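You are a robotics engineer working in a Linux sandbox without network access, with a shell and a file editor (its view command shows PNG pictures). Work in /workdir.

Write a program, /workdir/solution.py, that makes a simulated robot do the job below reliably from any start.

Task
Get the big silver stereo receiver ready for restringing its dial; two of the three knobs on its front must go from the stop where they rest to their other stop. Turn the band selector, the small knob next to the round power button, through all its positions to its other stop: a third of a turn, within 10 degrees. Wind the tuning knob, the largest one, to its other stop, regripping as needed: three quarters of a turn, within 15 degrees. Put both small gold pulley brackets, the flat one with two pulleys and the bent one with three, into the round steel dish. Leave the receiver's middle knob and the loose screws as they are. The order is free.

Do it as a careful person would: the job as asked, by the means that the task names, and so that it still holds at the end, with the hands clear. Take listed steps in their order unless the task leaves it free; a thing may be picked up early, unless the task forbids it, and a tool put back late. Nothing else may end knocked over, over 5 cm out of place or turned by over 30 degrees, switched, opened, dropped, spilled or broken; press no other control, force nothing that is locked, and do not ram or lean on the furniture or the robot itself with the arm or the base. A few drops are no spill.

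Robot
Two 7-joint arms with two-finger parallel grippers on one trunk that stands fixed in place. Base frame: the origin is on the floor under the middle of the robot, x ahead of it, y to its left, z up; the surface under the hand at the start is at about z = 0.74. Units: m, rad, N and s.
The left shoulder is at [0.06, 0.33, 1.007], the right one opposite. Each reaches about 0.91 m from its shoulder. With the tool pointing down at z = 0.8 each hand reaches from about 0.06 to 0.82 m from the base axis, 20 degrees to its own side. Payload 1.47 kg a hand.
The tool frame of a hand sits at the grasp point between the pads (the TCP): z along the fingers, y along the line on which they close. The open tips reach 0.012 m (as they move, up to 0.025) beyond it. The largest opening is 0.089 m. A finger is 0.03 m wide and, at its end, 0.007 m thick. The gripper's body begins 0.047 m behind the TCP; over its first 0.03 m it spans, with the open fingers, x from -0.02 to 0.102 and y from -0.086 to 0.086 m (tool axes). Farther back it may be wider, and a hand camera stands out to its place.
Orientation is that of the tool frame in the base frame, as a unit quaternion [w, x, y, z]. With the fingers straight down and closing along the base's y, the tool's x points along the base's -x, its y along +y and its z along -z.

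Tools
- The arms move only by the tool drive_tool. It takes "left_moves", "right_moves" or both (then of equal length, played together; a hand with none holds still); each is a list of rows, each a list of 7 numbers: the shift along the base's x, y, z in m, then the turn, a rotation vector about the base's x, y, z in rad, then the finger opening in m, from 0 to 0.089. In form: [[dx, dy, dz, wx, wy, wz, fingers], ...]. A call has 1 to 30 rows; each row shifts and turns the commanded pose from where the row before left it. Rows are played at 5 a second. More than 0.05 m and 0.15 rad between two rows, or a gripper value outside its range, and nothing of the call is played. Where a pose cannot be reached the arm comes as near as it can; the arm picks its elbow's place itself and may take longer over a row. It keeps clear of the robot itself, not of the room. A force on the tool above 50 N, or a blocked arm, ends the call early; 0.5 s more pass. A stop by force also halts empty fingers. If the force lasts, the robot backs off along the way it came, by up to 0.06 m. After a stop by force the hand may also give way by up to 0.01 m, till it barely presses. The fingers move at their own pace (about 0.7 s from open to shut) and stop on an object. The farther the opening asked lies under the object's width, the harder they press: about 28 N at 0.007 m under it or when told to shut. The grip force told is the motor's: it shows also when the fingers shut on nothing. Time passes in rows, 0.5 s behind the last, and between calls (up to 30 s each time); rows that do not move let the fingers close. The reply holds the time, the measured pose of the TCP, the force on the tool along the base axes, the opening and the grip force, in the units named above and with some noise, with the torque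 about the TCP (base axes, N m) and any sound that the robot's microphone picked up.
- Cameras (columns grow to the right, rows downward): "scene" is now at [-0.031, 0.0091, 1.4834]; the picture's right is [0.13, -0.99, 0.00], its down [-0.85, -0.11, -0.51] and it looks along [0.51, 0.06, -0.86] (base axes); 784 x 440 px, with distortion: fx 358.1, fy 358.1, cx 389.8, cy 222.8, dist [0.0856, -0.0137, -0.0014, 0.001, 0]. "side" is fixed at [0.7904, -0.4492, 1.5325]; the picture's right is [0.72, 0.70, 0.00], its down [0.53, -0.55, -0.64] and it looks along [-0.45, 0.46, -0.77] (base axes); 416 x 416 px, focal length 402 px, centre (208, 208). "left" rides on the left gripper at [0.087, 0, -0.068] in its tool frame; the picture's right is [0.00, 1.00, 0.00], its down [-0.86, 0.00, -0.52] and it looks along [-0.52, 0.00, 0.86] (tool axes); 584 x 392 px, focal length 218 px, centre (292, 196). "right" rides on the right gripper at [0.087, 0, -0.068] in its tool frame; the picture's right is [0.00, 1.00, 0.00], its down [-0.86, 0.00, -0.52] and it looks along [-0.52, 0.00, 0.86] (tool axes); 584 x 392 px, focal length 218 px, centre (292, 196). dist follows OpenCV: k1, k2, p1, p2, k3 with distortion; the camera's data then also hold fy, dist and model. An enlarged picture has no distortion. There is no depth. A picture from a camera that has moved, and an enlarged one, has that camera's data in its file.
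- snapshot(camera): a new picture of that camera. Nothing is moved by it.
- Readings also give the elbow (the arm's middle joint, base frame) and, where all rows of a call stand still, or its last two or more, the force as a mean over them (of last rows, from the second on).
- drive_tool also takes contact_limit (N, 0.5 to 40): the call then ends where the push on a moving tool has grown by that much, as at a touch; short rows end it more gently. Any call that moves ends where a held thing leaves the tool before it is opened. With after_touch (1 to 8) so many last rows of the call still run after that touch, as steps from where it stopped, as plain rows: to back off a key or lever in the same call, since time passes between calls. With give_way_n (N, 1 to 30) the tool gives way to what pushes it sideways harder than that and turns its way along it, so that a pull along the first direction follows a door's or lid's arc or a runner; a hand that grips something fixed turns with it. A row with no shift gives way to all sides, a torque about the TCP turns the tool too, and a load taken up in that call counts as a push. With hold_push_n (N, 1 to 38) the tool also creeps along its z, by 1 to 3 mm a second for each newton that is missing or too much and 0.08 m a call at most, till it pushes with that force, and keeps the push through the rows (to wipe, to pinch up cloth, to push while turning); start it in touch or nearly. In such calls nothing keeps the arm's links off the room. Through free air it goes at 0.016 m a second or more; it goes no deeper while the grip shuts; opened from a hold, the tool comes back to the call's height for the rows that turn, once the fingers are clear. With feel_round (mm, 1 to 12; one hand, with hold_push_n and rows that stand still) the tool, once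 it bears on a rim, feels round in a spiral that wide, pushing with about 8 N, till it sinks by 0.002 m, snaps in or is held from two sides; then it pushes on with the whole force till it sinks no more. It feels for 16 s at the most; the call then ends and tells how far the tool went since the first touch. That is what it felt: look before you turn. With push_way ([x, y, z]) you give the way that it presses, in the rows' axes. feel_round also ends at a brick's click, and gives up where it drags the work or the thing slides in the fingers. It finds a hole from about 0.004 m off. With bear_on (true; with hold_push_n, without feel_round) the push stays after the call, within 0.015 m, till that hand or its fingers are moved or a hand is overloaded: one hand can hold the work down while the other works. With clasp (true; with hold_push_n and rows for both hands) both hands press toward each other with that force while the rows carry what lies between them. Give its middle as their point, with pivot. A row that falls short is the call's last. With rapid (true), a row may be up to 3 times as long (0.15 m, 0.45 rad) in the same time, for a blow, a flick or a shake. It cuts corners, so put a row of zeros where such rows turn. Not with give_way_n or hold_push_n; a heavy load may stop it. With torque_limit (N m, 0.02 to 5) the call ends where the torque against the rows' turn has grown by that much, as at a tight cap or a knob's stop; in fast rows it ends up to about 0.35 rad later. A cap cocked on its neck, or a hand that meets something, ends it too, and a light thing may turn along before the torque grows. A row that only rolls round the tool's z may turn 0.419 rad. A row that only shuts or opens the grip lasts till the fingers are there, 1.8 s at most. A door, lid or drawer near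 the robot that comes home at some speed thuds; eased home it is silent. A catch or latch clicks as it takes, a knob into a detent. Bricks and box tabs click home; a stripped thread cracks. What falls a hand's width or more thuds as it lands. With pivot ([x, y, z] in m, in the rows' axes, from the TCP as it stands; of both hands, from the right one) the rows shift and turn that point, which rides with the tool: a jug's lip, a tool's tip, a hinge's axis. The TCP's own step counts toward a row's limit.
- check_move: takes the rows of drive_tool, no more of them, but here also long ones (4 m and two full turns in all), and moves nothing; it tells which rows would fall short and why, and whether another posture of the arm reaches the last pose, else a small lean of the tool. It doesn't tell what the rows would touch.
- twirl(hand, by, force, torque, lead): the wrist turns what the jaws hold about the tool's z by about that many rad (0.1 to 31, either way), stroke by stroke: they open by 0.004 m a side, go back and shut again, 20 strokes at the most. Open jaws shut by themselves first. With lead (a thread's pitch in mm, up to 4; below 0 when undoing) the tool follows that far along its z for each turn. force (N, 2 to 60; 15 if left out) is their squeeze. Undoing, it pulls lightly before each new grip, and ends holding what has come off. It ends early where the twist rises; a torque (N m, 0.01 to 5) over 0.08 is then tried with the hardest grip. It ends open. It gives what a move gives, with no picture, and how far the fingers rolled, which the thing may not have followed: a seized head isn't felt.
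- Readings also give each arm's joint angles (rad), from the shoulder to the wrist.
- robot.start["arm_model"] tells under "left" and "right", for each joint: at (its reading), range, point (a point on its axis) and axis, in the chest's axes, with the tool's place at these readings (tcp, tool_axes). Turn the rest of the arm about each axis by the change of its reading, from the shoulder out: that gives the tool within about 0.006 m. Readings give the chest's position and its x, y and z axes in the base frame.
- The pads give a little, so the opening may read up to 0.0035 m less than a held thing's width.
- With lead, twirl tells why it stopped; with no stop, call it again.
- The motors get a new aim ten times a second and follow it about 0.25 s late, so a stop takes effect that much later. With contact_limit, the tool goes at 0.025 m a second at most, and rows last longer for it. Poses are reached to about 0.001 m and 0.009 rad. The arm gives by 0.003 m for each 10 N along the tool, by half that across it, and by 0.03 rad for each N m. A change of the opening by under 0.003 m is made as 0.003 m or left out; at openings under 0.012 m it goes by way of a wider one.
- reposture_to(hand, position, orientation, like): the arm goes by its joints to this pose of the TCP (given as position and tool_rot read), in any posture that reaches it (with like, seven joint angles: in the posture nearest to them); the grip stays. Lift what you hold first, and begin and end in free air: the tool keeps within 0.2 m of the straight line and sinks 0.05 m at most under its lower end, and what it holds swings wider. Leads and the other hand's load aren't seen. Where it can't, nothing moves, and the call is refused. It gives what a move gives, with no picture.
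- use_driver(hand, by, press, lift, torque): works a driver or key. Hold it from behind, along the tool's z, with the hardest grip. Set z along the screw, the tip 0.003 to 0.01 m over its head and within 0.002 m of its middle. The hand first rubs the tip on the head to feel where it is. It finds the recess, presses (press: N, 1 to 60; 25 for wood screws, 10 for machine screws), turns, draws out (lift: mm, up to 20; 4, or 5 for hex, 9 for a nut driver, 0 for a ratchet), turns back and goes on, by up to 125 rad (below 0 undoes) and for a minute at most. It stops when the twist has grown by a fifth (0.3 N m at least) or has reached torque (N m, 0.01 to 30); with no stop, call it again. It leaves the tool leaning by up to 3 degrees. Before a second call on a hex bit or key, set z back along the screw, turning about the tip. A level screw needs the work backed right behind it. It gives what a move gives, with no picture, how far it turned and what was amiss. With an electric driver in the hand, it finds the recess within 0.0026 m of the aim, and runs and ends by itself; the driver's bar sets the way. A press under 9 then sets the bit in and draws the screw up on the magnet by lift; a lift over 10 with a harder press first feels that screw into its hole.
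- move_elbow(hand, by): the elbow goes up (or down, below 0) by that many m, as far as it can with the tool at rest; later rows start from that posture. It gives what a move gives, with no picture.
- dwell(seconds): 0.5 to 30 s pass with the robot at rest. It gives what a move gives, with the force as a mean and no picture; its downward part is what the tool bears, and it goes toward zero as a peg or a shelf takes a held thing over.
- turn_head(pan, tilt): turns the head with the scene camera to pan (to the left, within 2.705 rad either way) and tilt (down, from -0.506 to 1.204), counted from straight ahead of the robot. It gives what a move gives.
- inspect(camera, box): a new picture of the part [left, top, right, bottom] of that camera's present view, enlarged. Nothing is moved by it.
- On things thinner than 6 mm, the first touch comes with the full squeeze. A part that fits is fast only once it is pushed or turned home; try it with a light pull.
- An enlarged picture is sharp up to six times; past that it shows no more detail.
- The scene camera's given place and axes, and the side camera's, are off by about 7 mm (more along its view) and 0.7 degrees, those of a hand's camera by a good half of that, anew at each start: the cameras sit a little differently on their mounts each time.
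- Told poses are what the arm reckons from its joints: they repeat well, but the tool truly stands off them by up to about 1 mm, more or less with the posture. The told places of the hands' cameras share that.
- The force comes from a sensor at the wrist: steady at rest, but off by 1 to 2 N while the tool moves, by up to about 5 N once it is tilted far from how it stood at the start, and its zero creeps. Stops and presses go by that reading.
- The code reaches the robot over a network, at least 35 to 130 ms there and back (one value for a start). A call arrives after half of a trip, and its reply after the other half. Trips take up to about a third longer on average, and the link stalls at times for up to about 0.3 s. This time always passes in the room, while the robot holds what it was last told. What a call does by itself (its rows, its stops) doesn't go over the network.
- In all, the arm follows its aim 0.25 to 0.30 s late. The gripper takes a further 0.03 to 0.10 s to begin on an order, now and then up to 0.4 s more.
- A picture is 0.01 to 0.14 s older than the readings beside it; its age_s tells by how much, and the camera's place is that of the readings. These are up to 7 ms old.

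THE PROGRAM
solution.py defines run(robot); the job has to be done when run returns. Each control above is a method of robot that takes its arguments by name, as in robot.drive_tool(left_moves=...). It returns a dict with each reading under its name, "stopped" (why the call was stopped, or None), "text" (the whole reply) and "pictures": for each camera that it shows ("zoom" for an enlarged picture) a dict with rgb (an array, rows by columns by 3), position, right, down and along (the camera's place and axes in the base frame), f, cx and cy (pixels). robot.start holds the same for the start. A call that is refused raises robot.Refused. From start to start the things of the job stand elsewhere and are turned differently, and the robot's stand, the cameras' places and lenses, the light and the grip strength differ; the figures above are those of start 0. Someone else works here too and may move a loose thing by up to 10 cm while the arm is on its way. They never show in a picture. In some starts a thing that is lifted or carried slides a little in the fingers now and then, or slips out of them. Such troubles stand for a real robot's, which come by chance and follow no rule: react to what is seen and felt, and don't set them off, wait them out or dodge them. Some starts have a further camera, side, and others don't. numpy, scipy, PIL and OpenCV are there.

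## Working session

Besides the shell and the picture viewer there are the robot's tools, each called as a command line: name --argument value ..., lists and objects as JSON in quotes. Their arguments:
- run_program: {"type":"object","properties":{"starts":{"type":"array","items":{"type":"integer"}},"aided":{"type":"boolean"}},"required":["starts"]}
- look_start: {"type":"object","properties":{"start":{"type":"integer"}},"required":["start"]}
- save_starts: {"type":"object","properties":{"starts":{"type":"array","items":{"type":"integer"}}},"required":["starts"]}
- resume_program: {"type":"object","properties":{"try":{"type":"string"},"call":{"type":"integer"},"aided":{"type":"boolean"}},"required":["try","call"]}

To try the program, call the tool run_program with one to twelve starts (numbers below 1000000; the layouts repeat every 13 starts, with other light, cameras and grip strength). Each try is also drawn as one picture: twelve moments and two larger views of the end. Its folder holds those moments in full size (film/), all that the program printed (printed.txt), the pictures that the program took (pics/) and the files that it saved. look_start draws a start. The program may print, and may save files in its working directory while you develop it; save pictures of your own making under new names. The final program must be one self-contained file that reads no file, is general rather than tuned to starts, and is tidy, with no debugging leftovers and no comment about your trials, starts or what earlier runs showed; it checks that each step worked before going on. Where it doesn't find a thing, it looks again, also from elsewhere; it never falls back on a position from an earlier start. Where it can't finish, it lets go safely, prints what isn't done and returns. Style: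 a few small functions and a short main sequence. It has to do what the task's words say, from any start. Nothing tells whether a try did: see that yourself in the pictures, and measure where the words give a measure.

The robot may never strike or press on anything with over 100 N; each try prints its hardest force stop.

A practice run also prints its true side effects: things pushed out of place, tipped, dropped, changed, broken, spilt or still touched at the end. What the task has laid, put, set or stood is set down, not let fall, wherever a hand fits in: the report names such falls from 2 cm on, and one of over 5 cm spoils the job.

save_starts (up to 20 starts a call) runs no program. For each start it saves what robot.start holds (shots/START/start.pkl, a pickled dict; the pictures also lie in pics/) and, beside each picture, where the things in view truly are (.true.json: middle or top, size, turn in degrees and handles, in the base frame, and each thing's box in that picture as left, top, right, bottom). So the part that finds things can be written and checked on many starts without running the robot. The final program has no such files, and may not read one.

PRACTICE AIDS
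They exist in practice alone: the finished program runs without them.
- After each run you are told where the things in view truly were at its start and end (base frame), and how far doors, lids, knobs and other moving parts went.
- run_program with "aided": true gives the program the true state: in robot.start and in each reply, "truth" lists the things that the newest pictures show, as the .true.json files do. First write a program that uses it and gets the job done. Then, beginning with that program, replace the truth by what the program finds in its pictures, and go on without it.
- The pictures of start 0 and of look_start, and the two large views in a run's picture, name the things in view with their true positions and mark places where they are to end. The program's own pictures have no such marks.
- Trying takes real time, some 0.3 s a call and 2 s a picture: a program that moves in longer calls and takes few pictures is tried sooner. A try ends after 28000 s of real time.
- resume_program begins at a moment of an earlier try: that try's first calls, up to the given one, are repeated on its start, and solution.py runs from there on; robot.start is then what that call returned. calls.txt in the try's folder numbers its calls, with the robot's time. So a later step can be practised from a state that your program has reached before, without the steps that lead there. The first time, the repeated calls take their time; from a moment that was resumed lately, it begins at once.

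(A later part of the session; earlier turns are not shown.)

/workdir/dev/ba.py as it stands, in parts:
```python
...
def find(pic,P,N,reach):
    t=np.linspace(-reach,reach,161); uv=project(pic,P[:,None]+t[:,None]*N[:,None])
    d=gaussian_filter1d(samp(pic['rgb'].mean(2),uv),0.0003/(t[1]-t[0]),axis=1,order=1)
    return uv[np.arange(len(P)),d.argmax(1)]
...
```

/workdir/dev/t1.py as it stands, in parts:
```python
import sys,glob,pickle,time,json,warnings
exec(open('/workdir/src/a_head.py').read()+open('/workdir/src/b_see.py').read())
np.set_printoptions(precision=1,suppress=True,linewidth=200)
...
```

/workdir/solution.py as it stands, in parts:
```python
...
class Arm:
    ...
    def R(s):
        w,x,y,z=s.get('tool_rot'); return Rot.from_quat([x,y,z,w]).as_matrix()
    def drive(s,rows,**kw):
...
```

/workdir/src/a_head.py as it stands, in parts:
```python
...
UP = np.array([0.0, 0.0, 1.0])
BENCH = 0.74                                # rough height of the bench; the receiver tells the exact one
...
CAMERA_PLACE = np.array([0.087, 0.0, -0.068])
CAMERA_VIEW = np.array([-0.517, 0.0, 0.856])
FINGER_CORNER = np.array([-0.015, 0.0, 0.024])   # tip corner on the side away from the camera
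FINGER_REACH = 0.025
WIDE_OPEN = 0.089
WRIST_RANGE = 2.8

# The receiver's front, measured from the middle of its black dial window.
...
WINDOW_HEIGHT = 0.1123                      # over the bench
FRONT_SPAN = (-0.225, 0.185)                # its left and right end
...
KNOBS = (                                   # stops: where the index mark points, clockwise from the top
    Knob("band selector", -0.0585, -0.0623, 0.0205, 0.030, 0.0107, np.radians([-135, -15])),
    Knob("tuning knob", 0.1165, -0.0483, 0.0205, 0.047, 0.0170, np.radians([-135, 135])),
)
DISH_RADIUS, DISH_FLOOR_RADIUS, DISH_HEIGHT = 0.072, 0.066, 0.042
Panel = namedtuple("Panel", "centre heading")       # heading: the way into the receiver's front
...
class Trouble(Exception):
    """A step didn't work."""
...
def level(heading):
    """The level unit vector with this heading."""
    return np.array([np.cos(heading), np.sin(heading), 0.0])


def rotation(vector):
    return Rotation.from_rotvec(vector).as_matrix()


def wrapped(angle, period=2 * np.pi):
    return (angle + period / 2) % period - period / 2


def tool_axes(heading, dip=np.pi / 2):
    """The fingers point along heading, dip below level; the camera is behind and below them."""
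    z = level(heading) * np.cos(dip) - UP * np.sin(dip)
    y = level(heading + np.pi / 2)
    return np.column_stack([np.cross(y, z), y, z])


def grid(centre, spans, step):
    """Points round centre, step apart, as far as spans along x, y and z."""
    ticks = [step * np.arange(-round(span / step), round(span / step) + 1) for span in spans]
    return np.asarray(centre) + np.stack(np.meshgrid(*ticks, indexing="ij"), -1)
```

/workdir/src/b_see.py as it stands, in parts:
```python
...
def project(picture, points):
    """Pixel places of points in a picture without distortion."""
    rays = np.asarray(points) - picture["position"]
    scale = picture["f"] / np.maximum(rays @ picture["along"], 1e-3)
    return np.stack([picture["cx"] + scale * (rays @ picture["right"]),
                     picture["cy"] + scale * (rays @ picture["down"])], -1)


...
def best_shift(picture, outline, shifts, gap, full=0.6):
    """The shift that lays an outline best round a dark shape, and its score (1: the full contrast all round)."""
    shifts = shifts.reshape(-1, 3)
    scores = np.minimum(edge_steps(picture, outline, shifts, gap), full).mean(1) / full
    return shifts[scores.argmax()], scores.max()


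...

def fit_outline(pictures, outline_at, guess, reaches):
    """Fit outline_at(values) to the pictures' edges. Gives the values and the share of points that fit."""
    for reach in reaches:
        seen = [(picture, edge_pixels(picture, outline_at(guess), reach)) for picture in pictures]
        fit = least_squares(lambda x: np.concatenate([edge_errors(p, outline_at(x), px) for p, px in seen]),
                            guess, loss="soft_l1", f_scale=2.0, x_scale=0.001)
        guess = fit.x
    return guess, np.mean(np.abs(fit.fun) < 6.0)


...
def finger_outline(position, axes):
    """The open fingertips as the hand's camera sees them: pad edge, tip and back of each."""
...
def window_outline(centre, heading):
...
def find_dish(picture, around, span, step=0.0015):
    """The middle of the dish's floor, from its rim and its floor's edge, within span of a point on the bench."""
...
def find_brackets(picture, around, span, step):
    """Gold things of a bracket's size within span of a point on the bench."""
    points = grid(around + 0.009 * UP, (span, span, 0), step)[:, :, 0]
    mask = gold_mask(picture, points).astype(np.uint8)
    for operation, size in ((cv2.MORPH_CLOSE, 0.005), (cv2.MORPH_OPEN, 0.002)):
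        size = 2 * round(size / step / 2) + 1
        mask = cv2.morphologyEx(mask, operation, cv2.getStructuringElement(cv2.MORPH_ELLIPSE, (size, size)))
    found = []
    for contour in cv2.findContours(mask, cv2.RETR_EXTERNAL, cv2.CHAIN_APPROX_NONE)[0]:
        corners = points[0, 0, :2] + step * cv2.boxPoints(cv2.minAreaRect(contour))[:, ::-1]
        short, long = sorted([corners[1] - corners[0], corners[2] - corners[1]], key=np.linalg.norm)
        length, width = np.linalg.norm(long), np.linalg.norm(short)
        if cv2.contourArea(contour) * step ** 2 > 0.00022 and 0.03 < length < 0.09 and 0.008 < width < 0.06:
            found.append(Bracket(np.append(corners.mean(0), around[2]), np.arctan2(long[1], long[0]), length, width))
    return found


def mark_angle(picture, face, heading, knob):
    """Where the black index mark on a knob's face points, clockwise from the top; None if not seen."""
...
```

View /workdir/v/a.png

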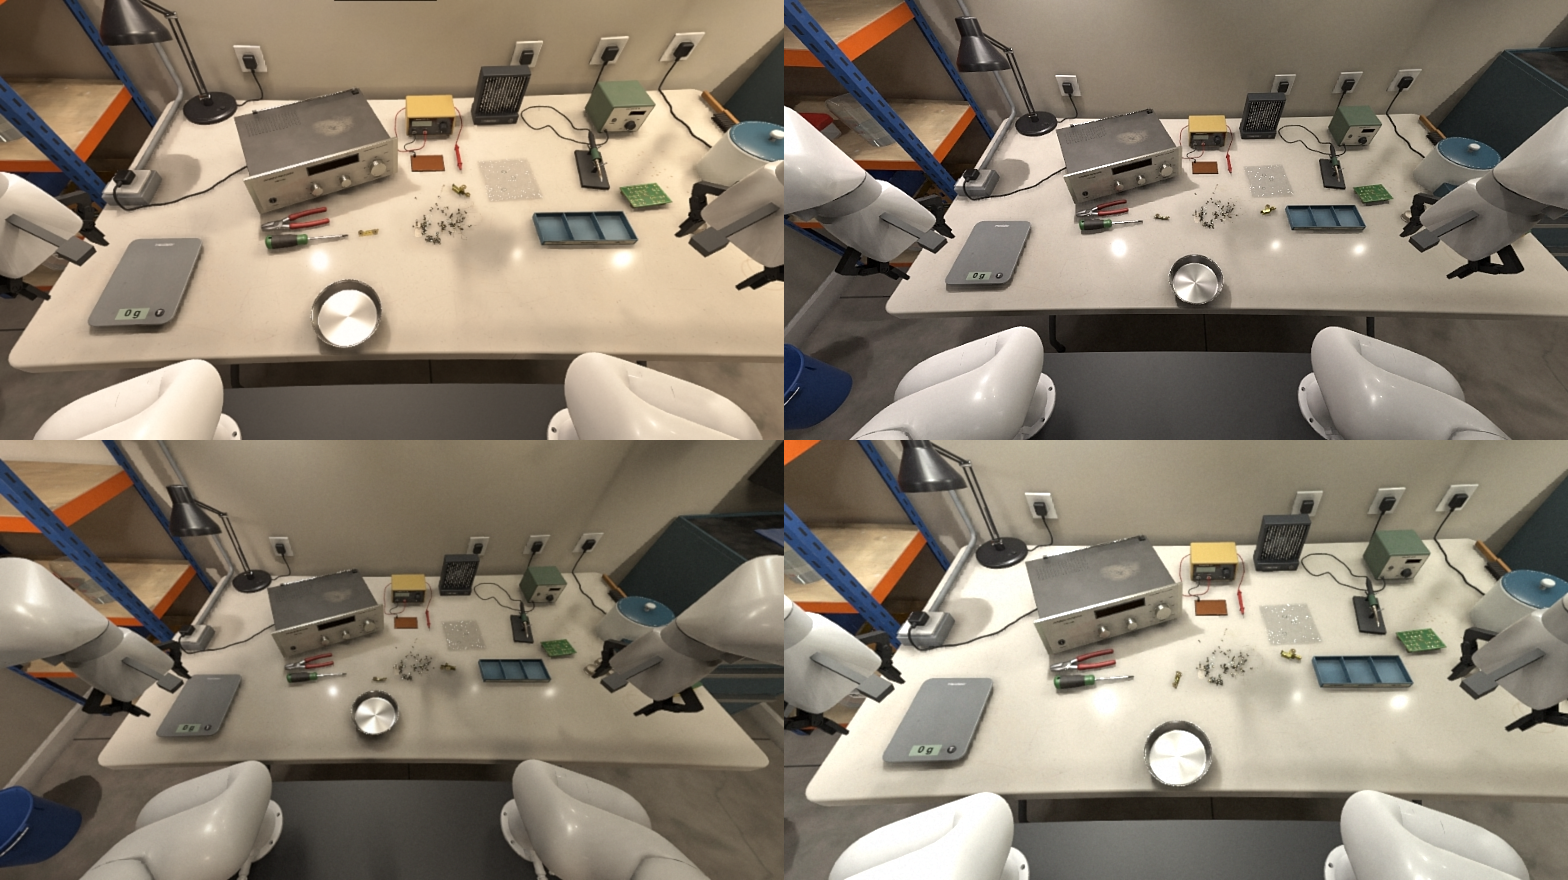

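```bash
cd /workdir; cat > src/c_move.py <<'E'


def close_up(robot, camera, point, radius):
    """An enlarged picture of what lies within radius of a point."""
    whole = robot.snapshot(camera=camera)["pictures"][camera]
    size = np.array(whole["rgb"].shape[1::-1])
    middle = np.clip(project(whole, point), 20, size - 20)
    half = whole["f"] * radius / np.linalg.norm(point - whole["position"])
    box = np.clip([middle - half, middle + half], 0, size).astype(int).ravel().tolist()
    return robot.inspect(camera=camera, box=box)["pictures"]["zoom"]


# ---------------------------------------------------------------- moving

class Arm:
    """One arm with its latest readings and its camera."""

    def __init__(self, robot, hand):
        self.robot, self.hand, self.reply = robot, hand, robot.start
        self.side = 1 if hand == "left" else -1
        self.shoulder = SHOULDER * [1, self.side, 1]
        self.grip = WIDE_OPEN
        self.camera_error = None

    def reading(self, name):
        return np.array(self.reply[f"{self.hand}_{name}"])

    @property
    def position(self):
        return self.reading("position")

    @property
    def axes(self):
        return Rotation.from_quat(np.roll(self.reading("tool_rot"), -1)).as_matrix()

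    @property
    def yaw(self):
        return heading_of(self.axes[:, 1]) - np.pi / 2

    @property
    def holding(self):
        return self.reading("opening") > self.grip + 0.004

    def follow(self, poses, **limits):
        """Drive through poses, a row for each. Gives why the arm stopped early, or None."""
        poses = [(self.position, self.axes), *poses]
        rows = np.array([[*(end - start), *Rotation.from_matrix(end_axes @ start_axes.T).as_rotvec(), self.grip]
                         for (start, start_axes), (end, end_axes) in zip(poses, poses[1:])])
        for first in range(0, len(rows), 30):
            self.reply = self.robot.drive_tool(**{f"{self.hand}_moves": rows[first:first + 30].tolist()}, **limits)
            if self.reply["stopped"]:
                break
        return self.reply["stopped"]

    def line(self, position, axes=None, step=0.035):
        """Poses along the straight way to a pose."""
        shift = position - self.position
        turn = np.zeros(3) if axes is None else Rotation.from_matrix(axes @ self.axes.T).as_rotvec()
        return [(self.position + part * shift, rotation(part * turn) @ self.axes)
                for part in parts(np.linalg.norm(shift) / step, np.linalg.norm(turn) / 0.12)]

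    def arrive(self, poses, **limits):
        """Follow poses, and make sure that the last is reached."""
        stopped = self.follow(poses, **limits)
        if stopped or np.linalg.norm(self.position - poses[-1][0]) > 0.008:
            raise Trouble(f"the {self.hand} hand didn't get to {poses[-1][0].round(3)}: {stopped or 'out of reach'}")

    def go(self, position, axes=None, step=0.035, **limits):
        self.arrive(self.line(position, axes, step), **limits)

    def rise(self, height):
        if self.position[2] < height:
            self.go(np.append(self.position[:2], height), step=0.02)

    def twist(self, position, yaw):
        """How far the wrist stands from the end of its range, with the fingers down at this yaw."""
        return self.side * (yaw - heading_of(position - self.shoulder)) % (2 * np.pi)

    def travel(self, position, yaw=None, step=0.035):
        """Go straight to a pose with the fingers down, turning the way that the wrist's range allows."""
        start, position = self.position, np.asarray(position)
        first = self.twist(start, self.yaw)
        change = (EASY_TWIST if yaw is None else self.twist(position, yaw)) - first
        lean = Rotation.from_matrix(self.axes @ tool_axes(self.yaw).T).as_rotvec()
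        poses = []
        for part in parts(np.linalg.norm(position - start) / step, (abs(change) + np.linalg.norm(lean) + 1) / 0.1):
            place = start + part * (position - start)
            yaw = heading_of(place - self.shoulder) + self.side * (first + part * change)
            poses.append((place, rotation((1 - part) * lean) @ tool_axes(yaw)))
        self.arrive(poses)

    def set_fingers(self, opening):
        self.grip = float(np.clip(opening, 0, WIDE_OPEN))
        self.follow([(self.position, self.axes)])

    def rest(self):
        """Go up and aside, out of the head camera's view."""
        self.rise(BENCH + CLEAR_HEIGHT)
        orientation = np.roll(Rotation.from_matrix(tool_axes(1.2 * self.side)).as_quat(), 1)
        self.reply = self.robot.reposture_to(hand=self.hand, position=(REST_PLACE * [1, self.side, 1]).tolist(),
                                             orientation=orientation.tolist(), like=REST_POSTURE)

    def calibrate(self):
        """Find how far the camera sits off its told place, from where it sees the open fingertips."""
        if self.camera_error is not None:
            return
        fits = []
        self.set_fingers(WIDE_OPEN)
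        for x, y in ((0.28, 0.25), (0.3, 0.1), (0.4, 0.1), (0.4, 0.3)):
            self.travel([x, y * self.side, BENCH + CLEAR_HEIGHT])
            fingers = finger_outline(self.position, self.axes)
            picture = close_up(self.robot, self.hand, self.position, 0.05)
            shift, score = best_shift(picture, fingers, grid(np.zeros(3), (0.01, 0.01, 0.012), 0.001), 0.001)
            shift, share = fit_outline([picture], lambda x: (fingers[0] + x, *fingers[1:]), shift, (0.0015, 0.001))
            fits.append((score * share, -self.axes.T @ shift))
            if score * share > 0.8:
                break
        quality, error = max(fits, key=lambda fit: fit[0])
        if quality < 0.35:
            raise Trouble(f"the {self.hand} camera doesn't see the fingertips")
        self.camera_error = error

    def look(self, point, radius):
        """An enlarged picture from the hand, with the camera's true place."""
        picture = close_up(self.robot, self.hand, point, radius)
        return {**picture, "position": picture["position"] + self.axes @ self.camera_error}


def bench_views(arm):
    """Pictures of the bench: from the head, then from the hand at one place after another."""
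    for y in (0.0, -0.3, 0.3):
        arm.robot.turn_head(pan=y, tilt=0.92)
        yield close_up(arm.robot, "scene", np.array([0.5, y, BENCH]), 0.3)
    arm.calibrate()
    for x, y in ((0.3, 0.3), (0.5, 0.3), (0.5, 0.1), (0.5, -0.1), (0.3, -0.1), (0.3, 0.1)):
        arm.travel([x, y * arm.side, BENCH + CLEAR_HEIGHT])
        yield arm.look(arm.position - CLEAR_HEIGHT * UP, 0.3)


def search(arms, find, name):
    """Look over the bench with one camera after another till find(picture) gives something."""
    for arm in arms:
        for picture in bench_views(arm):
            found = find(picture)
            if found is not None:
                arm.rest()
                return found
        arm.rest()
    raise Trouble(f"{name} wasn't found")
E
cat > src/d_job.py <<'E'


# ---------------------------------------------------------------- the knobs

def locate_panel(arms):
    """The receiver's front, measured by its dial window in three pictures from the left hand."""
    arm, pictures = arms[0], []
    centre, heading = search(arms, find_window, "the receiver")
    arm.calibrate()
    for distance, aside in ((0.26, 0.0), (0.18, 0.4), (0.18, -0.3)):
        axes = tool_axes(heading + aside, np.radians(60))
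        arm.go(centre - axes @ (CAMERA_PLACE + distance * CAMERA_VIEW), axes)
        pictures.append(arm.look(centre, 0.08))
        if len(pictures) == 1:
            centre, _ = best_shift(pictures[0], window_outline(0, heading), grid(centre, [0.036] * 3, 0.003), 0.004)
        values, share = fit_outline(pictures, lambda x: window_outline(x[:3], x[3]),
                                    np.append(centre, heading), (0.006, 0.003, 0.002))
        if share < 0.75:
            raise Trouble("the dial window isn't where it seemed to be")
        centre, heading = values[:3], values[3]
    return Panel(centre, heading)


class KnobGrip:
    """The hand at a knob: the fingers come from above and in front, and roll about the knob's axis."""

    def __init__(self, arm, panel, knob):
        self.arm, self.panel, self.knob = arm, panel, knob
        self.inward = level(panel.heading)
        self.pivot = panel.centre + knob.right * level(panel.heading - np.pi / 2) + knob.up * UP
        self.upright = tool_axes(panel.heading, np.radians(64))

    def pose(self, roll, back=0.0, up=0.0):
        turn = rotation(roll * self.inward)
        offset = -(0.007 + back) * self.inward + (up - 0.002) * UP - self.upright @ FINGER_CORNER
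        return self.pivot + turn @ offset, turn @ self.upright

    def roll_to(self, roll, step=0.1, **limits):
        now = Rotation.from_matrix(self.arm.axes @ self.upright.T).as_rotvec() @ self.inward
        return self.arm.follow([self.pose(now + part * (roll - now)) for part in parts(abs(roll - now) / step)],
                               **limits)

    def mark(self):
        """Where the knob's mark points; the open hand rolls aside if it isn't seen."""
        face = self.pivot - self.knob.depth * self.inward
        for next_roll in (0.0, -STROKE / 2, STROKE / 2, 0.0):
            angle = mark_angle(self.arm.look(face, 0.03), face, self.panel.heading, self.knob)
            if angle is not None:
                return angle
            self.roll_to(next_roll)
        raise Trouble("its mark isn't seen")

    def stroke(self, way, angle_left):
        """Grip, turn and let go, slowly where the stop is near. Tells whether a stop was felt."""
        start = -way * STROKE / 2
        self.roll_to(start)
        self.arm.set_fingers(self.knob.diameter - 0.008)
        try:
            if abs(self.arm.reading("opening") - self.knob.diameter) > 0.006:
                raise Trouble("the fingers didn't close on it")
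            free, felt = min(angle_left - 0.17, STROKE), None
            if free > 0:
                felt = self.roll_to(start + way * free, 0.05, torque_limit=0.3)
            if free < STROKE and not felt:
                felt = self.roll_to(start + way * min(max(angle_left, 0) + 0.25, STROKE), 0.015, torque_limit=0.15)
            return bool(felt)
        finally:
            self.arm.set_fingers(self.knob.diameter + 0.015)


def turn_knob(arm, panel, knob, goals):
    """Turn a knob to its other stop. goals keeps which stop that is, should the turn have to be taken up again."""
    hand = KnobGrip(arm, panel, knob)
    arm.go(*hand.pose(0, back=0.02, up=0.08))
    arm.set_fingers(knob.diameter + 0.015)
    try:
        arm.go(*hand.pose(0, back=0.02), step=0.015)
        arm.go(*hand.pose(0), step=0.004, contact_limit=5)
        angle = hand.mark()
        goal = goals.setdefault(knob.name, max(knob.stops, key=lambda stop: abs(stop - angle)))
        way = np.sign(goal - np.mean(knob.stops))
        for _ in range(9):
            felt_stop = hand.stroke(way, way * (goal - angle))
            angle = hand.mark()
            if felt_stop and abs(goal - angle) < np.radians(12):
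                return
        raise Trouble("it didn't come to its other stop")
    finally:
        arm.follow(arm.line(arm.position - 0.02 * hand.inward, step=0.008))
        arm.go(*hand.pose(0, back=0.03, up=0.08), step=0.02)


# ---------------------------------------------------------------- the brackets

def loose_bracket(picture, around, span, step, dish):
    """The bracket outside the dish that lies nearest to a point; None if there is none."""
    loose = [bracket for bracket in find_brackets(picture, around, span, step)
             if apart(bracket.centre, dish) > DISH_RADIUS + 0.01]
    return min(loose, key=lambda bracket: apart(bracket.centre, around), default=None)


def grip_yaw(arm, position, along, panel):
    """Of the two ways to close across a line, the one that the wrist reaches and that keeps off the receiver."""
    def drawback(yaw):
        twist = arm.twist(position, yaw)
        corners = position + np.array([[0.11, 0.05, 0], [0.11, -0.05, 0]]) @ tool_axes(yaw).T - panel.centre
        before, right = -corners @ level(panel.heading), corners @ level(panel.heading - np.pi / 2)
        gap = np.max([before - 0.025, FRONT_SPAN[0] - right, right - FRONT_SPAN[1]], axis=0).min()
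        return twist + 100 * max(0.02 - gap, 0) + 30 * max(abs(twist - np.pi) - WRIST_RANGE, 0)
    return min((along, along + np.pi), key=drawback)


def pick_up(arm, bracket, dish, panel):
    """Aim at a bracket from above and then from close by, grip it across its width and lift it."""
    arm.travel(bracket.centre + CLEAR_HEIGHT * UP)
    for _ in range(8):
        high = arm.position[2] > bracket.centre[2] + AIM_HEIGHT + 0.02
        span, step = (0.16, 0.001) if high else (0.07, 0.0005)
        seen = loose_bracket(arm.look(bracket.centre, span), bracket.centre, span, step, dish)
        if seen is None:
            if high:
                raise Trouble("the bracket isn't there any more")
            arm.rise(bracket.centre[2] + CLEAR_HEIGHT)
            continue
        bracket, yaw = seen, grip_yaw(arm, seen.centre, seen.yaw, panel)
        turn = abs(wrapped(yaw - arm.yaw))
        if not high and apart(bracket.centre, arm.position) < 0.006 and turn < 0.15:
            break
        if turn > 0.5:
            arm.rise(bracket.centre[2] + CLEAR_HEIGHT)
        arm.travel(np.append(bracket.centre[:2], arm.position[2]), yaw)
        arm.set_fingers(bracket.width + 0.016)
        arm.go(bracket.centre + AIM_HEIGHT * UP, step=0.025)
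    else:
        raise Trouble("the bracket can't be aimed at")
    arm.set_fingers(bracket.width + 0.014)
    arm.go(bracket.centre + (FINGER_REACH + 0.032) * UP, tool_axes(yaw), step=0.015)
    arm.follow(arm.line(bracket.centre + (FINGER_REACH - 0.006) * UP, step=0.002), contact_limit=2.5)
    if arm.position[2] > bracket.centre[2] + FINGER_REACH + 0.005:
        raise Trouble("a finger came down on something")
    arm.go(arm.position + 0.002 * UP)
    arm.set_fingers(0)
    if not arm.holding:
        raise Trouble("the fingers closed on nothing")
    arm.go(bracket.centre + CARRY_HEIGHT * UP, step=0.01)


def dish_near(arm, dish):
    """Where the dish is now: as the hand's camera sees it, else the head's, else the hand's from higher up."""
    found = find_dish(arm.look(dish, 0.17), dish, 0.13)
    if found is None:
        found = find_dish(close_up(arm.robot, "scene", dish, 0.25), dish, 0.13)
    if found is None:
        arm.rise(dish[2] + CLEAR_HEIGHT)
        found = find_dish(arm.look(dish, 0.2), dish, 0.13)
    if found is None:
        raise Trouble("the dish isn't there any more")
    return found


def carry_to_dish(arm, dish, taken, panel):
    """Bring the hand over a free half of the dish; taken is where a bracket lies in it, from its middle."""
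    across = level(heading_of(dish - arm.shoulder) + arm.side * EASY_TWIST + np.pi / 2) if taken is None else -taken
    offset = 0.022 * level(heading_of(across))
    for _ in range(5):
        spot = dish + offset + CARRY_HEIGHT * UP
        arm.travel(spot, grip_yaw(arm, spot, heading_of(offset) + np.pi / 2, panel), step=0.02)
        dish = dish_near(arm, dish)
        if apart(dish + offset, arm.position) < 0.005:
            return dish
    raise Trouble("the hand can't be brought over the dish")


def set_down(arm, bench):
    """Lower what the hand holds till it touches, and let go."""
    arm.follow(arm.line(np.append(arm.position[:2], bench + FINGER_REACH - 0.004), step=0.003), contact_limit=2.5)
    arm.set_fingers(arm.reading("opening") + 0.012)
    arm.go(np.append(arm.position[:2], bench + AIM_HEIGHT), step=0.01)


def move_bracket(arm, bracket, dish, taken, panel):
    """Put one bracket into the dish, or back where it lay if that fails. Gives the dish's place."""
    pick_up(arm, bracket, dish, panel)
    home = arm.position, arm.yaw
    try:
        return carry_to_dish(arm, dish, taken, panel)
    except Trouble:
        if arm.holding:
            arm.travel(*home, step=0.02)
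        raise
    finally:
        if arm.holding:
            set_down(arm, dish[2])


def brackets_in_dish(arm, dish):
    """Where brackets lie in the dish, from its middle."""
    arm.set_fingers(WIDE_OPEN)
    arm.travel(dish + CLEAR_HEIGHT * UP)
    dish = dish_near(arm, dish)
    return [bracket.centre - dish for bracket in find_brackets(arm.look(dish, 0.08), dish, DISH_RADIUS, 0.0007)
            if apart(bracket.centre, dish) < DISH_FLOOR_RADIUS]


def gather_brackets(arms, panel):
    bench = np.array([0.5, 0.0, panel.centre[2] - WINDOW_HEIGHT])
    inside = []
    for _ in range(7):
        dish = search(arms, lambda picture: find_dish(picture, bench, 0.55), "the dish")
        bracket = search(arms, lambda picture: loose_bracket(picture, bench, 0.55, 0.0012, dish), "a bracket")
        arm = min(arms, key=lambda arm: max(apart(arm.shoulder, dish), apart(arm.shoulder, bracket.centre)))
        try:
            arm.calibrate()
            dish = move_bracket(arm, bracket, dish, inside[0] if inside else None, panel)
        except Trouble as trouble:
            print(f"Trying again: {trouble}")
        arm.rise(bench[2] + CLEAR_HEIGHT)
        inside = brackets_in_dish(arm, dish)
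        arm.rest()
        if len(inside) >= 2:
            return
    raise Trouble("they couldn't be moved")


def run(robot):
    arms = Arm(robot, "left"), Arm(robot, "right")
    for arm in arms:
        arm.rest()
    panel = locate_panel(arms)
    goals = {}
    for knob in KNOBS:
        turn_knob(arms[0], panel, knob, goals)
    arms[0].rest()
    gather_brackets(arms, panel)
E
python3 - <<'E'
s=open('/workdir/src/a_head.py').read()
s=s.replace("CAMERA_VIEW = np.array([-0.517, 0.0, 0.856])","CAMERA_VIEW = np.array([-0.429, 0.0, 0.903])     # a line of sight that passes under the fingers")
s=s.replace("WRIST_RANGE = 2.8\n","""
# The arms, given for the left one.
SHOULDER = np.array([0.06, 0.33, 1.007])
REST_PLACE = np.array([0.28, 0.48, 1.02])
REST_POSTURE = [-0.6, -0.5, 0.0, 2.3, 0.0, 1.35, -2.55]
WRIST_RANGE = 2.7
EASY_TWIST = 0.6
STROKE = 1.0                                # how far the hand rolls between two grips on a knob

# Heights of the TCP over the bench.
CLEAR_HEIGHT = 0.2                          # over all that stands on it
AIM_HEIGHT = 0.09
CARRY_HEIGHT = 0.08                         # just over the rim of the dish
""")
s=s.replace('''def rotation(vector):''','''def heading_of(vector):
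    return np.arctan2(vector[1], vector[0])


def apart(one, other):
    """The distance of two points as seen from above."""
    return np.linalg.norm(one[:2] - other[:2])


def rotation(vector):''')
s=s.replace('''def grid(centre''','''def parts(*least_counts):
    """Even steps from 0 (left out) to 1, at least as many as each count."""
    return np.linspace(0, 1, 2 + int(max(least_counts)))[1:]


def grid(centre''')
open('/workdir/src/a_head.py','w').write(s)
s=open('/workdir/src/b_see.py').read()
s=s.replace("np.arctan2(long[1], long[0])","heading_of(long)")
open('/workdir/src/b_see.py','w').write(s)
E
cat > dev/log.py <<'E'


# ---- development log (not part of the final program)
import functools, pickle
np.set_printoptions(precision=4, suppress=True, linewidth=220)
_out = open('log.txt', 'w'); _n = [0]
def _log(*a): print(*a, file=_out, flush=True)
def _short(x):
    if isinstance(x, dict): return 'pic'
    if isinstance(x, (float, np.floating)): return round(float(x), 4)
    if isinstance(x, tuple) and hasattr(x, '_fields'): return tuple(_short(v) for v in x)
    if isinstance(x, (list, tuple)): return [_short(v) for v in x]
    return x
def _trace(name):
    f = globals()[name]
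    @functools.wraps(f)
    def g(*a, **k):
        r = f(*a, **k)
        if name in ('find_brackets', 'find_dish', 'mark_angle', 'find_window'):
            _n[0] += 1; pickle.dump((a, r), open(f'{_n[0]:03d}_{name}.pkl', 'wb'))
        _log(f'  [{_n[0]}]', name, np.degrees(r).round(1) if name == 'mark_angle' and r is not None else _short(r)); return r
    globals()[name] = g
for _f in ('find_brackets', 'find_dish', 'mark_angle', 'find_window', 'fit_outline', 'best_shift'): _trace(_f)
_follow = Arm.follow
def _f2(s, poses, **k):
    r = _follow(s, poses, **k)
    _log(s.hand[0], 't%.1f' % s.reply['t'], len(poses), k or '', s.position, 'err', ((s.position - poses[-1][0]) * 1e3).round(1), 'yaw %.2f j7 %.2f' % (s.yaw, s.reading('joint angles')[6]), 'g %.3f/%.4f' % (s.grip, s.reading('opening')), 'F', s.reading('contact_force'), (r or '')[:150])
    return r
Arm.follow = _f2
E
cat > build.sh <<'E'
#!/bin/bash
cd /workdir; cat src/a_head.py src/b_see.py src/c_move.py src/d_job.py > solution.py
[ "$1" = dev ] && cat dev/log.py >> solution.py
python3 -m py_compile solution.py && wc -l solution.py
E
chmod +x build.sh; ./build.sh dev
```

```text
683 solution.py
```

run_program --starts '[0,2]'

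```text
start 0: the program crashed; ended at 6 s after 5 calls; force stops 0; side effects: none; picture: runs/006_start0/film.png
truly, at the start (base frame, m): receiver band knob middle [0.638, 0.246, 0.79], turned to 0.0 degrees (shut 0.0, open 120.0); receiver tuning knob middle [0.703, 0.083, 0.804], turned to 0.0 degrees (shut 0.0, open 270.0); three pulley bracket middle [0.483, -0.294, 0.753], turned 1.0 degrees; steel parts dish middle [0.323, -0.138, 0.761], turned -7.0 degrees; two pulley bracket middle [0.501, 0.091, 0.746], turned -163.0 degrees; cross screwdriver middle [0.505, 0.26, 0.755], turned -82.0 degrees; receiver power button middle [0.602, 0.355, 0.79], slid to -0.0 (shut 0.0, open 0.002); pliers middle [0.572, 0.303, 0.748], turned 105.0 degrees; snapped dial cord middle [0.547, -0.146, 0.751]; receiver volume knob middle [0.668, 0.171, 0.79], turned to 0.0 degrees (shut 0.0, open 270.0); dial pointer carriage middle [0.538, -0.021, 0.747], turned -86.0 degrees; dial cord pulley middle [0.48, -0.303, 0.756], turned to -0.0 degrees (shut 0.0, open 360.0)
truly, at the end (base frame, m): receiver band knob middle [0.638, 0.246, 0.79], turned to 0.0 degrees (shut 0.0, open 120.0); receiver tuning knob middle [0.703, 0.083, 0.804], turned to 0.0 degrees (shut 0.0, open 270.0); three pulley bracket middle [0.483, -0.294, 0.753], turned 1.0 degrees; steel parts dish middle [0.323, -0.138, 0.761], turned -7.0 degrees; two pulley bracket middle [0.501, 0.091, 0.746], turned -163.0 degrees; parts scale tare button middle [0.314, 0.545, 0.759], slid to -0.0 (shut 0.0, open 0.002); parts scale middle [0.4, 0.6, 0.749], turned -90.0 degrees; sorting tray middle [0.528, -0.435, 0.75], turned -90.0 degrees; dial cord pulley middle [0.48, -0.303, 0.756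], turned to -0.0 degrees (shut 0.0, open 360.0); dial cord pulley middle [0.461, -0.293, 0.744], turned to 0.0 degrees (shut 0.0, open 360.0); dial cord pulley middle [0.477, -0.293, 0.747], turned to -0.0 degrees (shut 0.0, open 360.0); cross screwdriver middle [0.505, 0.26, 0.755], turned -82.0 degrees; receiver power button middle [0.602, 0.355, 0.79], slid to -0.0 (shut 0.0, open 0.002); pulled tuning knob middle [0.53, -0.7, 0.749], turned -90.0 degrees; pliers middle [0.572, 0.303, 0.748], turned 105.0 degrees
truly, parts that move: receiver band knob turns from 0 (shut) to 120 (open) degrees: 0 at the start, 0 to 0 on the way, 0 at the end; receiver tuning knob turns from 0 (shut) to 270 (open) degrees: 0 at the start, 0 to 0 on the way, 0 at the end; receiver power button slides from 0 (shut) to 2 (open) mm: -0 at the start, -0 to -0 on the way, -0 at the end; receiver volume knob turns from 0 (shut) to 270 (open) degrees: 0 at the start, 0 to 0 on the way, 0 at the end; dial cord pulley turns from 0 (shut) to 360 (open) degrees: -0 at the start, -0 to -0 on the way, -0 at the end; parts scale tare button slides from 0 (shut) to 2 (open) mm: -0 at the start, -0 to -0 on the way, -0 at the end; dial cord pulley turns from 0 (shut) to 360 (open) degrees: -0 at the start, -0 to -0 on the way, -0 at the end; dial cord pulley turns from 0 (shut) to 360 (open) degrees: 0 at the start, 0 to 0 on the way, 0 at the end
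Traceback (most recent call last):
  File "solution.py", line 649, in run
    panel = locate_panel(arms)
  File "solution.py", line 428, in locate_panel
    centre, heading = search(arms, find_window, "the receiver")
                      ~~~~~~^^^^^^^^^^^^^^^^^^^^^^^^^^^^^^^^^^^
  File "solution.py", line 415, in search
    found = find(picture)
  File "solution.py", line 674, in g
    _n[0] += 1; pickle.dump((a, r), open(f'{_n[0]:03d}_{name}.pkl', 'wb'))
                ~~~~~~~~~~~^^^^^^^^^^^^^^^^^^^^^^^^^^^^^^^^^^^^^^^^^^^^^^^
_pickle.PicklingError: Can't pickle <class '<run_path>.Panel'>: import of module '<run_path>' failed

start 2: the program crashed; ended at 6 s after 5 calls; force stops 0; side effects: none; picture: runs/006_start2/film.png
truly, at the start (base frame, m): receiver band knob middle [0.638, 0.296, 0.79], turned to 0.0 degrees (shut 0.0, open 120.0); receiver tuning knob middle [0.703, 0.133, 0.804], turned to 0.0 degrees (shut 0.0, open 270.0); three pulley bracket middle [0.565, -0.208, 0.753], turned 1.0 degrees; steel parts dish middle [0.364, 0.122, 0.761], turned -70.0 degrees; two pulley bracket middle [0.664, -0.09, 0.746], turned 0.0 degrees; snapped dial cord middle [0.547, -0.096, 0.751]; dial cord pulley middle [0.562, -0.217, 0.756], turned to -0.0 degrees (shut 0.0, open 360.0); dial pointer carriage middle [0.538, 0.029, 0.747], turned -86.0 degrees; dial cord pulley middle [0.653, -0.099, 0.749], turned to -0.0 degrees (shut 0.0, open 360.0); cross screwdriver middle [0.505, 0.31, 0.755], turned -82.0 degrees; dial cord pulley middle [0.673, -0.07, 0.749], turned to -0.0 degrees (shut 0.0, open 360.0); sorting tray middle [0.528, -0.385, 0.75], turned -90.0 degrees; receiver power button middle [0.602, 0.405, 0.79], slid to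 -0.0 (shut 0.0, open 0.002); receiver volume knob middle [0.668, 0.221, 0.79], turned to 0.0 degrees (shut 0.0, open 270.0); pliers middle [0.572, 0.353, 0.748], turned 105.0 degrees; zip bag middle [0.714, -0.242, 0.742], its own corners [[0.637, -0.322, 0.744], [0.798, -0.314, 0.745], [0.79, -0.164, 0.743], [0.63, -0.173, 0.745]], 100% lying open
truly, at the end (base frame, m): receiver band knob middle [0.638, 0.296, 0.79], turned to 0.0 degrees (shut 0.0, open 120.0); receiver tuning knob middle [0.703, 0.133, 0.804], turned to 0.0 degrees (shut 0.0, open 270.0); three pulley bracket middle [0.565, -0.208, 0.753], turned 1.0 degrees; steel parts dish middle [0.364, 0.122, 0.761], turned -70.0 degrees; two pulley bracket middle [0.664, -0.09, 0.746], turned 0.0 degrees; parts scale tare button middle [0.314, 0.595, 0.759], slid to -0.0 (shut 0.0, open 0.002); parts scale middle [0.4, 0.65, 0.749], turned -90.0 degrees; sorting tray middle [0.528, -0.385, 0.75], turned -90.0 degrees; cross screwdriver middle [0.505, 0.31, 0.755], turned -82.0 degrees; receiver power button middle [0.602, 0.405, 0.79], slid to -0.0 (shut 0.0, open 0.002); pulled tuning knob middle [0.53, -0.65, 0.749], turned -90.0 degrees; pulled tone knob middle [0.515, -0.705, 0.749], turned -10.0 degrees; pliers middle [0.572, 0.353, 0.748], turned 105.0 degrees; pulled tone knob middle [0.565, -0.695, 0.749], turned -50.0 degrees
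truly, parts that move: receiver band knob turns from 0 (shut) to 120 (open) degrees: 0 at the start, 0 to 0 on the way, 0 at the end; receiver tuning knob turns from 0 (shut) to 270 (open) degrees: 0 at the start, 0 to 0 on the way, 0 at the end; dial cord pulley turns from 0 (shut) to 360 (open) degrees: -0 at the start, -0 to -0 on the way, -0 at the end; dial cord pulley turns from 0 (shut) to 360 (open) degrees: -0 at the start, -0 to -0 on the way, -0 at the end; dial cord pulley turns from 0 (shut) to 360 (open) degrees: -0 at the start, -0 to -0 on the way, -0 at the end; receiver power button slides from 0 (shut) to 2 (open) mm: -0 at the start, -0 to -0 on the way, -0 at the end; receiver volume knob turns from 0 (shut) to 270 (open) degrees: 0 at the start, 0 to 0 on the way, 0 at the end; parts scale tare button slides from 0 (shut) to 2 (open) mm: -0 at the start, -0 to -0 on the way, -0 at the end
Traceback (most recent call last):
  File "solution.py", line 649, in run
    panel = locate_panel(arms)
  File "solution.py", line 428, in locate_panel
    centre, heading = search(arms, find_window, "the receiver")
                      ~~~~~~^^^^^^^^^^^^^^^^^^^^^^^^^^^^^^^^^^^
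  File "solution.py", line 415, in search
    found = find(picture)
  File "solution.py", line 674, in g
    _n[0] += 1; pickle.dump((a, r), open(f'{_n[0]:03d}_{name}.pkl', 'wb'))
                ~~~~~~~~~~~^^^^^^^^^^^^^^^^^^^^^^^^^^^^^^^^^^^^^^^^^^^^^^^
_pickle.PicklingError: Can't pickle <class '<run_path>.Panel'>: import of module '<run_path>' failed
```

```bash
cd /workdir; sed -i 's/pickle.dump((a, r), open/pickle.dump([tuple(x) if isinstance(x, tuple) else x for x in a], open/' dev/log.py; ./build.sh dev; ls runs/006_start0
```

```text
683 solution.py
001_find_window.pkl
calls.txt
film
film.png
log.txt
pics
printed.txt
solution.py
```

run_program --starts '[0]'

```text
start 0: the program crashed; ended at 185 s after 118 calls; force stops 0; side effects: none; picture: runs/007_start0/film.png
truly, at the start (base frame, m): receiver band knob middle [0.638, 0.246, 0.79], turned to 0.0 degrees (shut 0.0, open 120.0); receiver tuning knob middle [0.703, 0.083, 0.804], turned to 0.0 degrees (shut 0.0, open 270.0); three pulley bracket middle [0.483, -0.294, 0.753], turned 1.0 degrees; steel parts dish middle [0.323, -0.138, 0.761], turned -7.0 degrees; two pulley bracket middle [0.501, 0.091, 0.746], turned -163.0 degrees; cross screwdriver middle [0.505, 0.26, 0.755], turned -82.0 degrees; receiver power button middle [0.602, 0.355, 0.79], slid to -0.0 (shut 0.0, open 0.002); pliers middle [0.572, 0.303, 0.748], turned 105.0 degrees; snapped dial cord middle [0.547, -0.146, 0.751]; receiver volume knob middle [0.668, 0.171, 0.79], turned to 0.0 degrees (shut 0.0, open 270.0); dial pointer carriage middle [0.538, -0.021, 0.747], turned -86.0 degrees; dial cord pulley middle [0.48, -0.303, 0.756], turned to -0.0 degrees (shut 0.0, open 360.0)
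truly, at the end (base frame, m): receiver band knob middle [0.638, 0.246, 0.79], turned to 120.0 degrees (shut 0.0, open 120.0); receiver tuning knob middle [0.703, 0.083, 0.804], turned to 151.7 degrees (shut 0.0, open 270.0); three pulley bracket middle [0.483, -0.294, 0.753], turned 1.0 degrees; steel parts dish middle [0.323, -0.138, 0.761], turned -7.0 degrees; two pulley bracket middle [0.501, 0.091, 0.746], turned -163.0 degrees; receiver volume knob middle [0.668, 0.172, 0.79], turned to 0.0 degrees (shut 0.0, open 270.0); dial pointer carriage middle [0.538, -0.021, 0.747], turned -86.0 degrees; copper contact plate middle [0.785, -0.065, 0.747], turned -90.0 degrees; stereo receiver middle [0.781, 0.261, 0.812], turned -68.0 degrees; black meter lead middle [0.857, -0.017, 0.747]; snapped dial cord middle [0.547, -0.146, 0.751]; pliers middle [0.572, 0.303, 0.748], turned 105.0 degrees; cross screwdriver middle [0.505, 0.26, 0.755], turned -82.0 degrees; red test probe middle [0.795, -0.16, 0.747], turned 0.0 degrees; receiver power button middle [0.602, 0.355, 0.79], slid to -0.0 (shut 0.0, open 0.002); ohmmeter knob middle [0.897, -0.12, 0.781], turned to 0.0 degrees (shut 0.0, open 90.0)
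truly, parts that move: receiver band knob turns from 0 (shut) to 120 (open) degrees: 0 at the start, 0 to 120 on the way, 120 at the end; receiver tuning knob turns from 0 (shut) to 270 (open) degrees: 0 at the start, 0 to 222.5 on the way, 151.7 at the end; receiver power button slides from 0 (shut) to 2 (open) mm: -0 at the start, -0 to -0 on the way, -0 at the end; receiver volume knob turns from 0 (shut) to 270 (open) degrees: 0 at the start, 0 to 0 on the way, 0 at the end; dial cord pulley turns from 0 (shut) to 360 (open) degrees: -0 at the start, -0 to -0 on the way, -0 at the end; parts scale tare button slides from 0 (shut) to 2 (open) mm: -0 at the start, -0 to -0 on the way, -0 at the end; dial cord pulley turns from 0 (shut) to 360 (open) degrees: -0 at the start, -0 to -0 on the way, -0 at the end; dial cord pulley turns from 0 (shut) to 360 (open) degrees: 0 at the start, 0 to 0 on the way, 0 at the end
Traceback (most recent call last):
  File "solution.py", line 652, in run
    turn_knob(arms[0], panel, knob, goals)
    ~~~~~~~~~^^^^^^^^^^^^^^^^^^^^^^^^^^^^^
  File "solution.py", line 507, in turn_knob
    raise Trouble("it didn't come to its other stop")
<run_path>.Trouble: it didn't come to its other stop
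```

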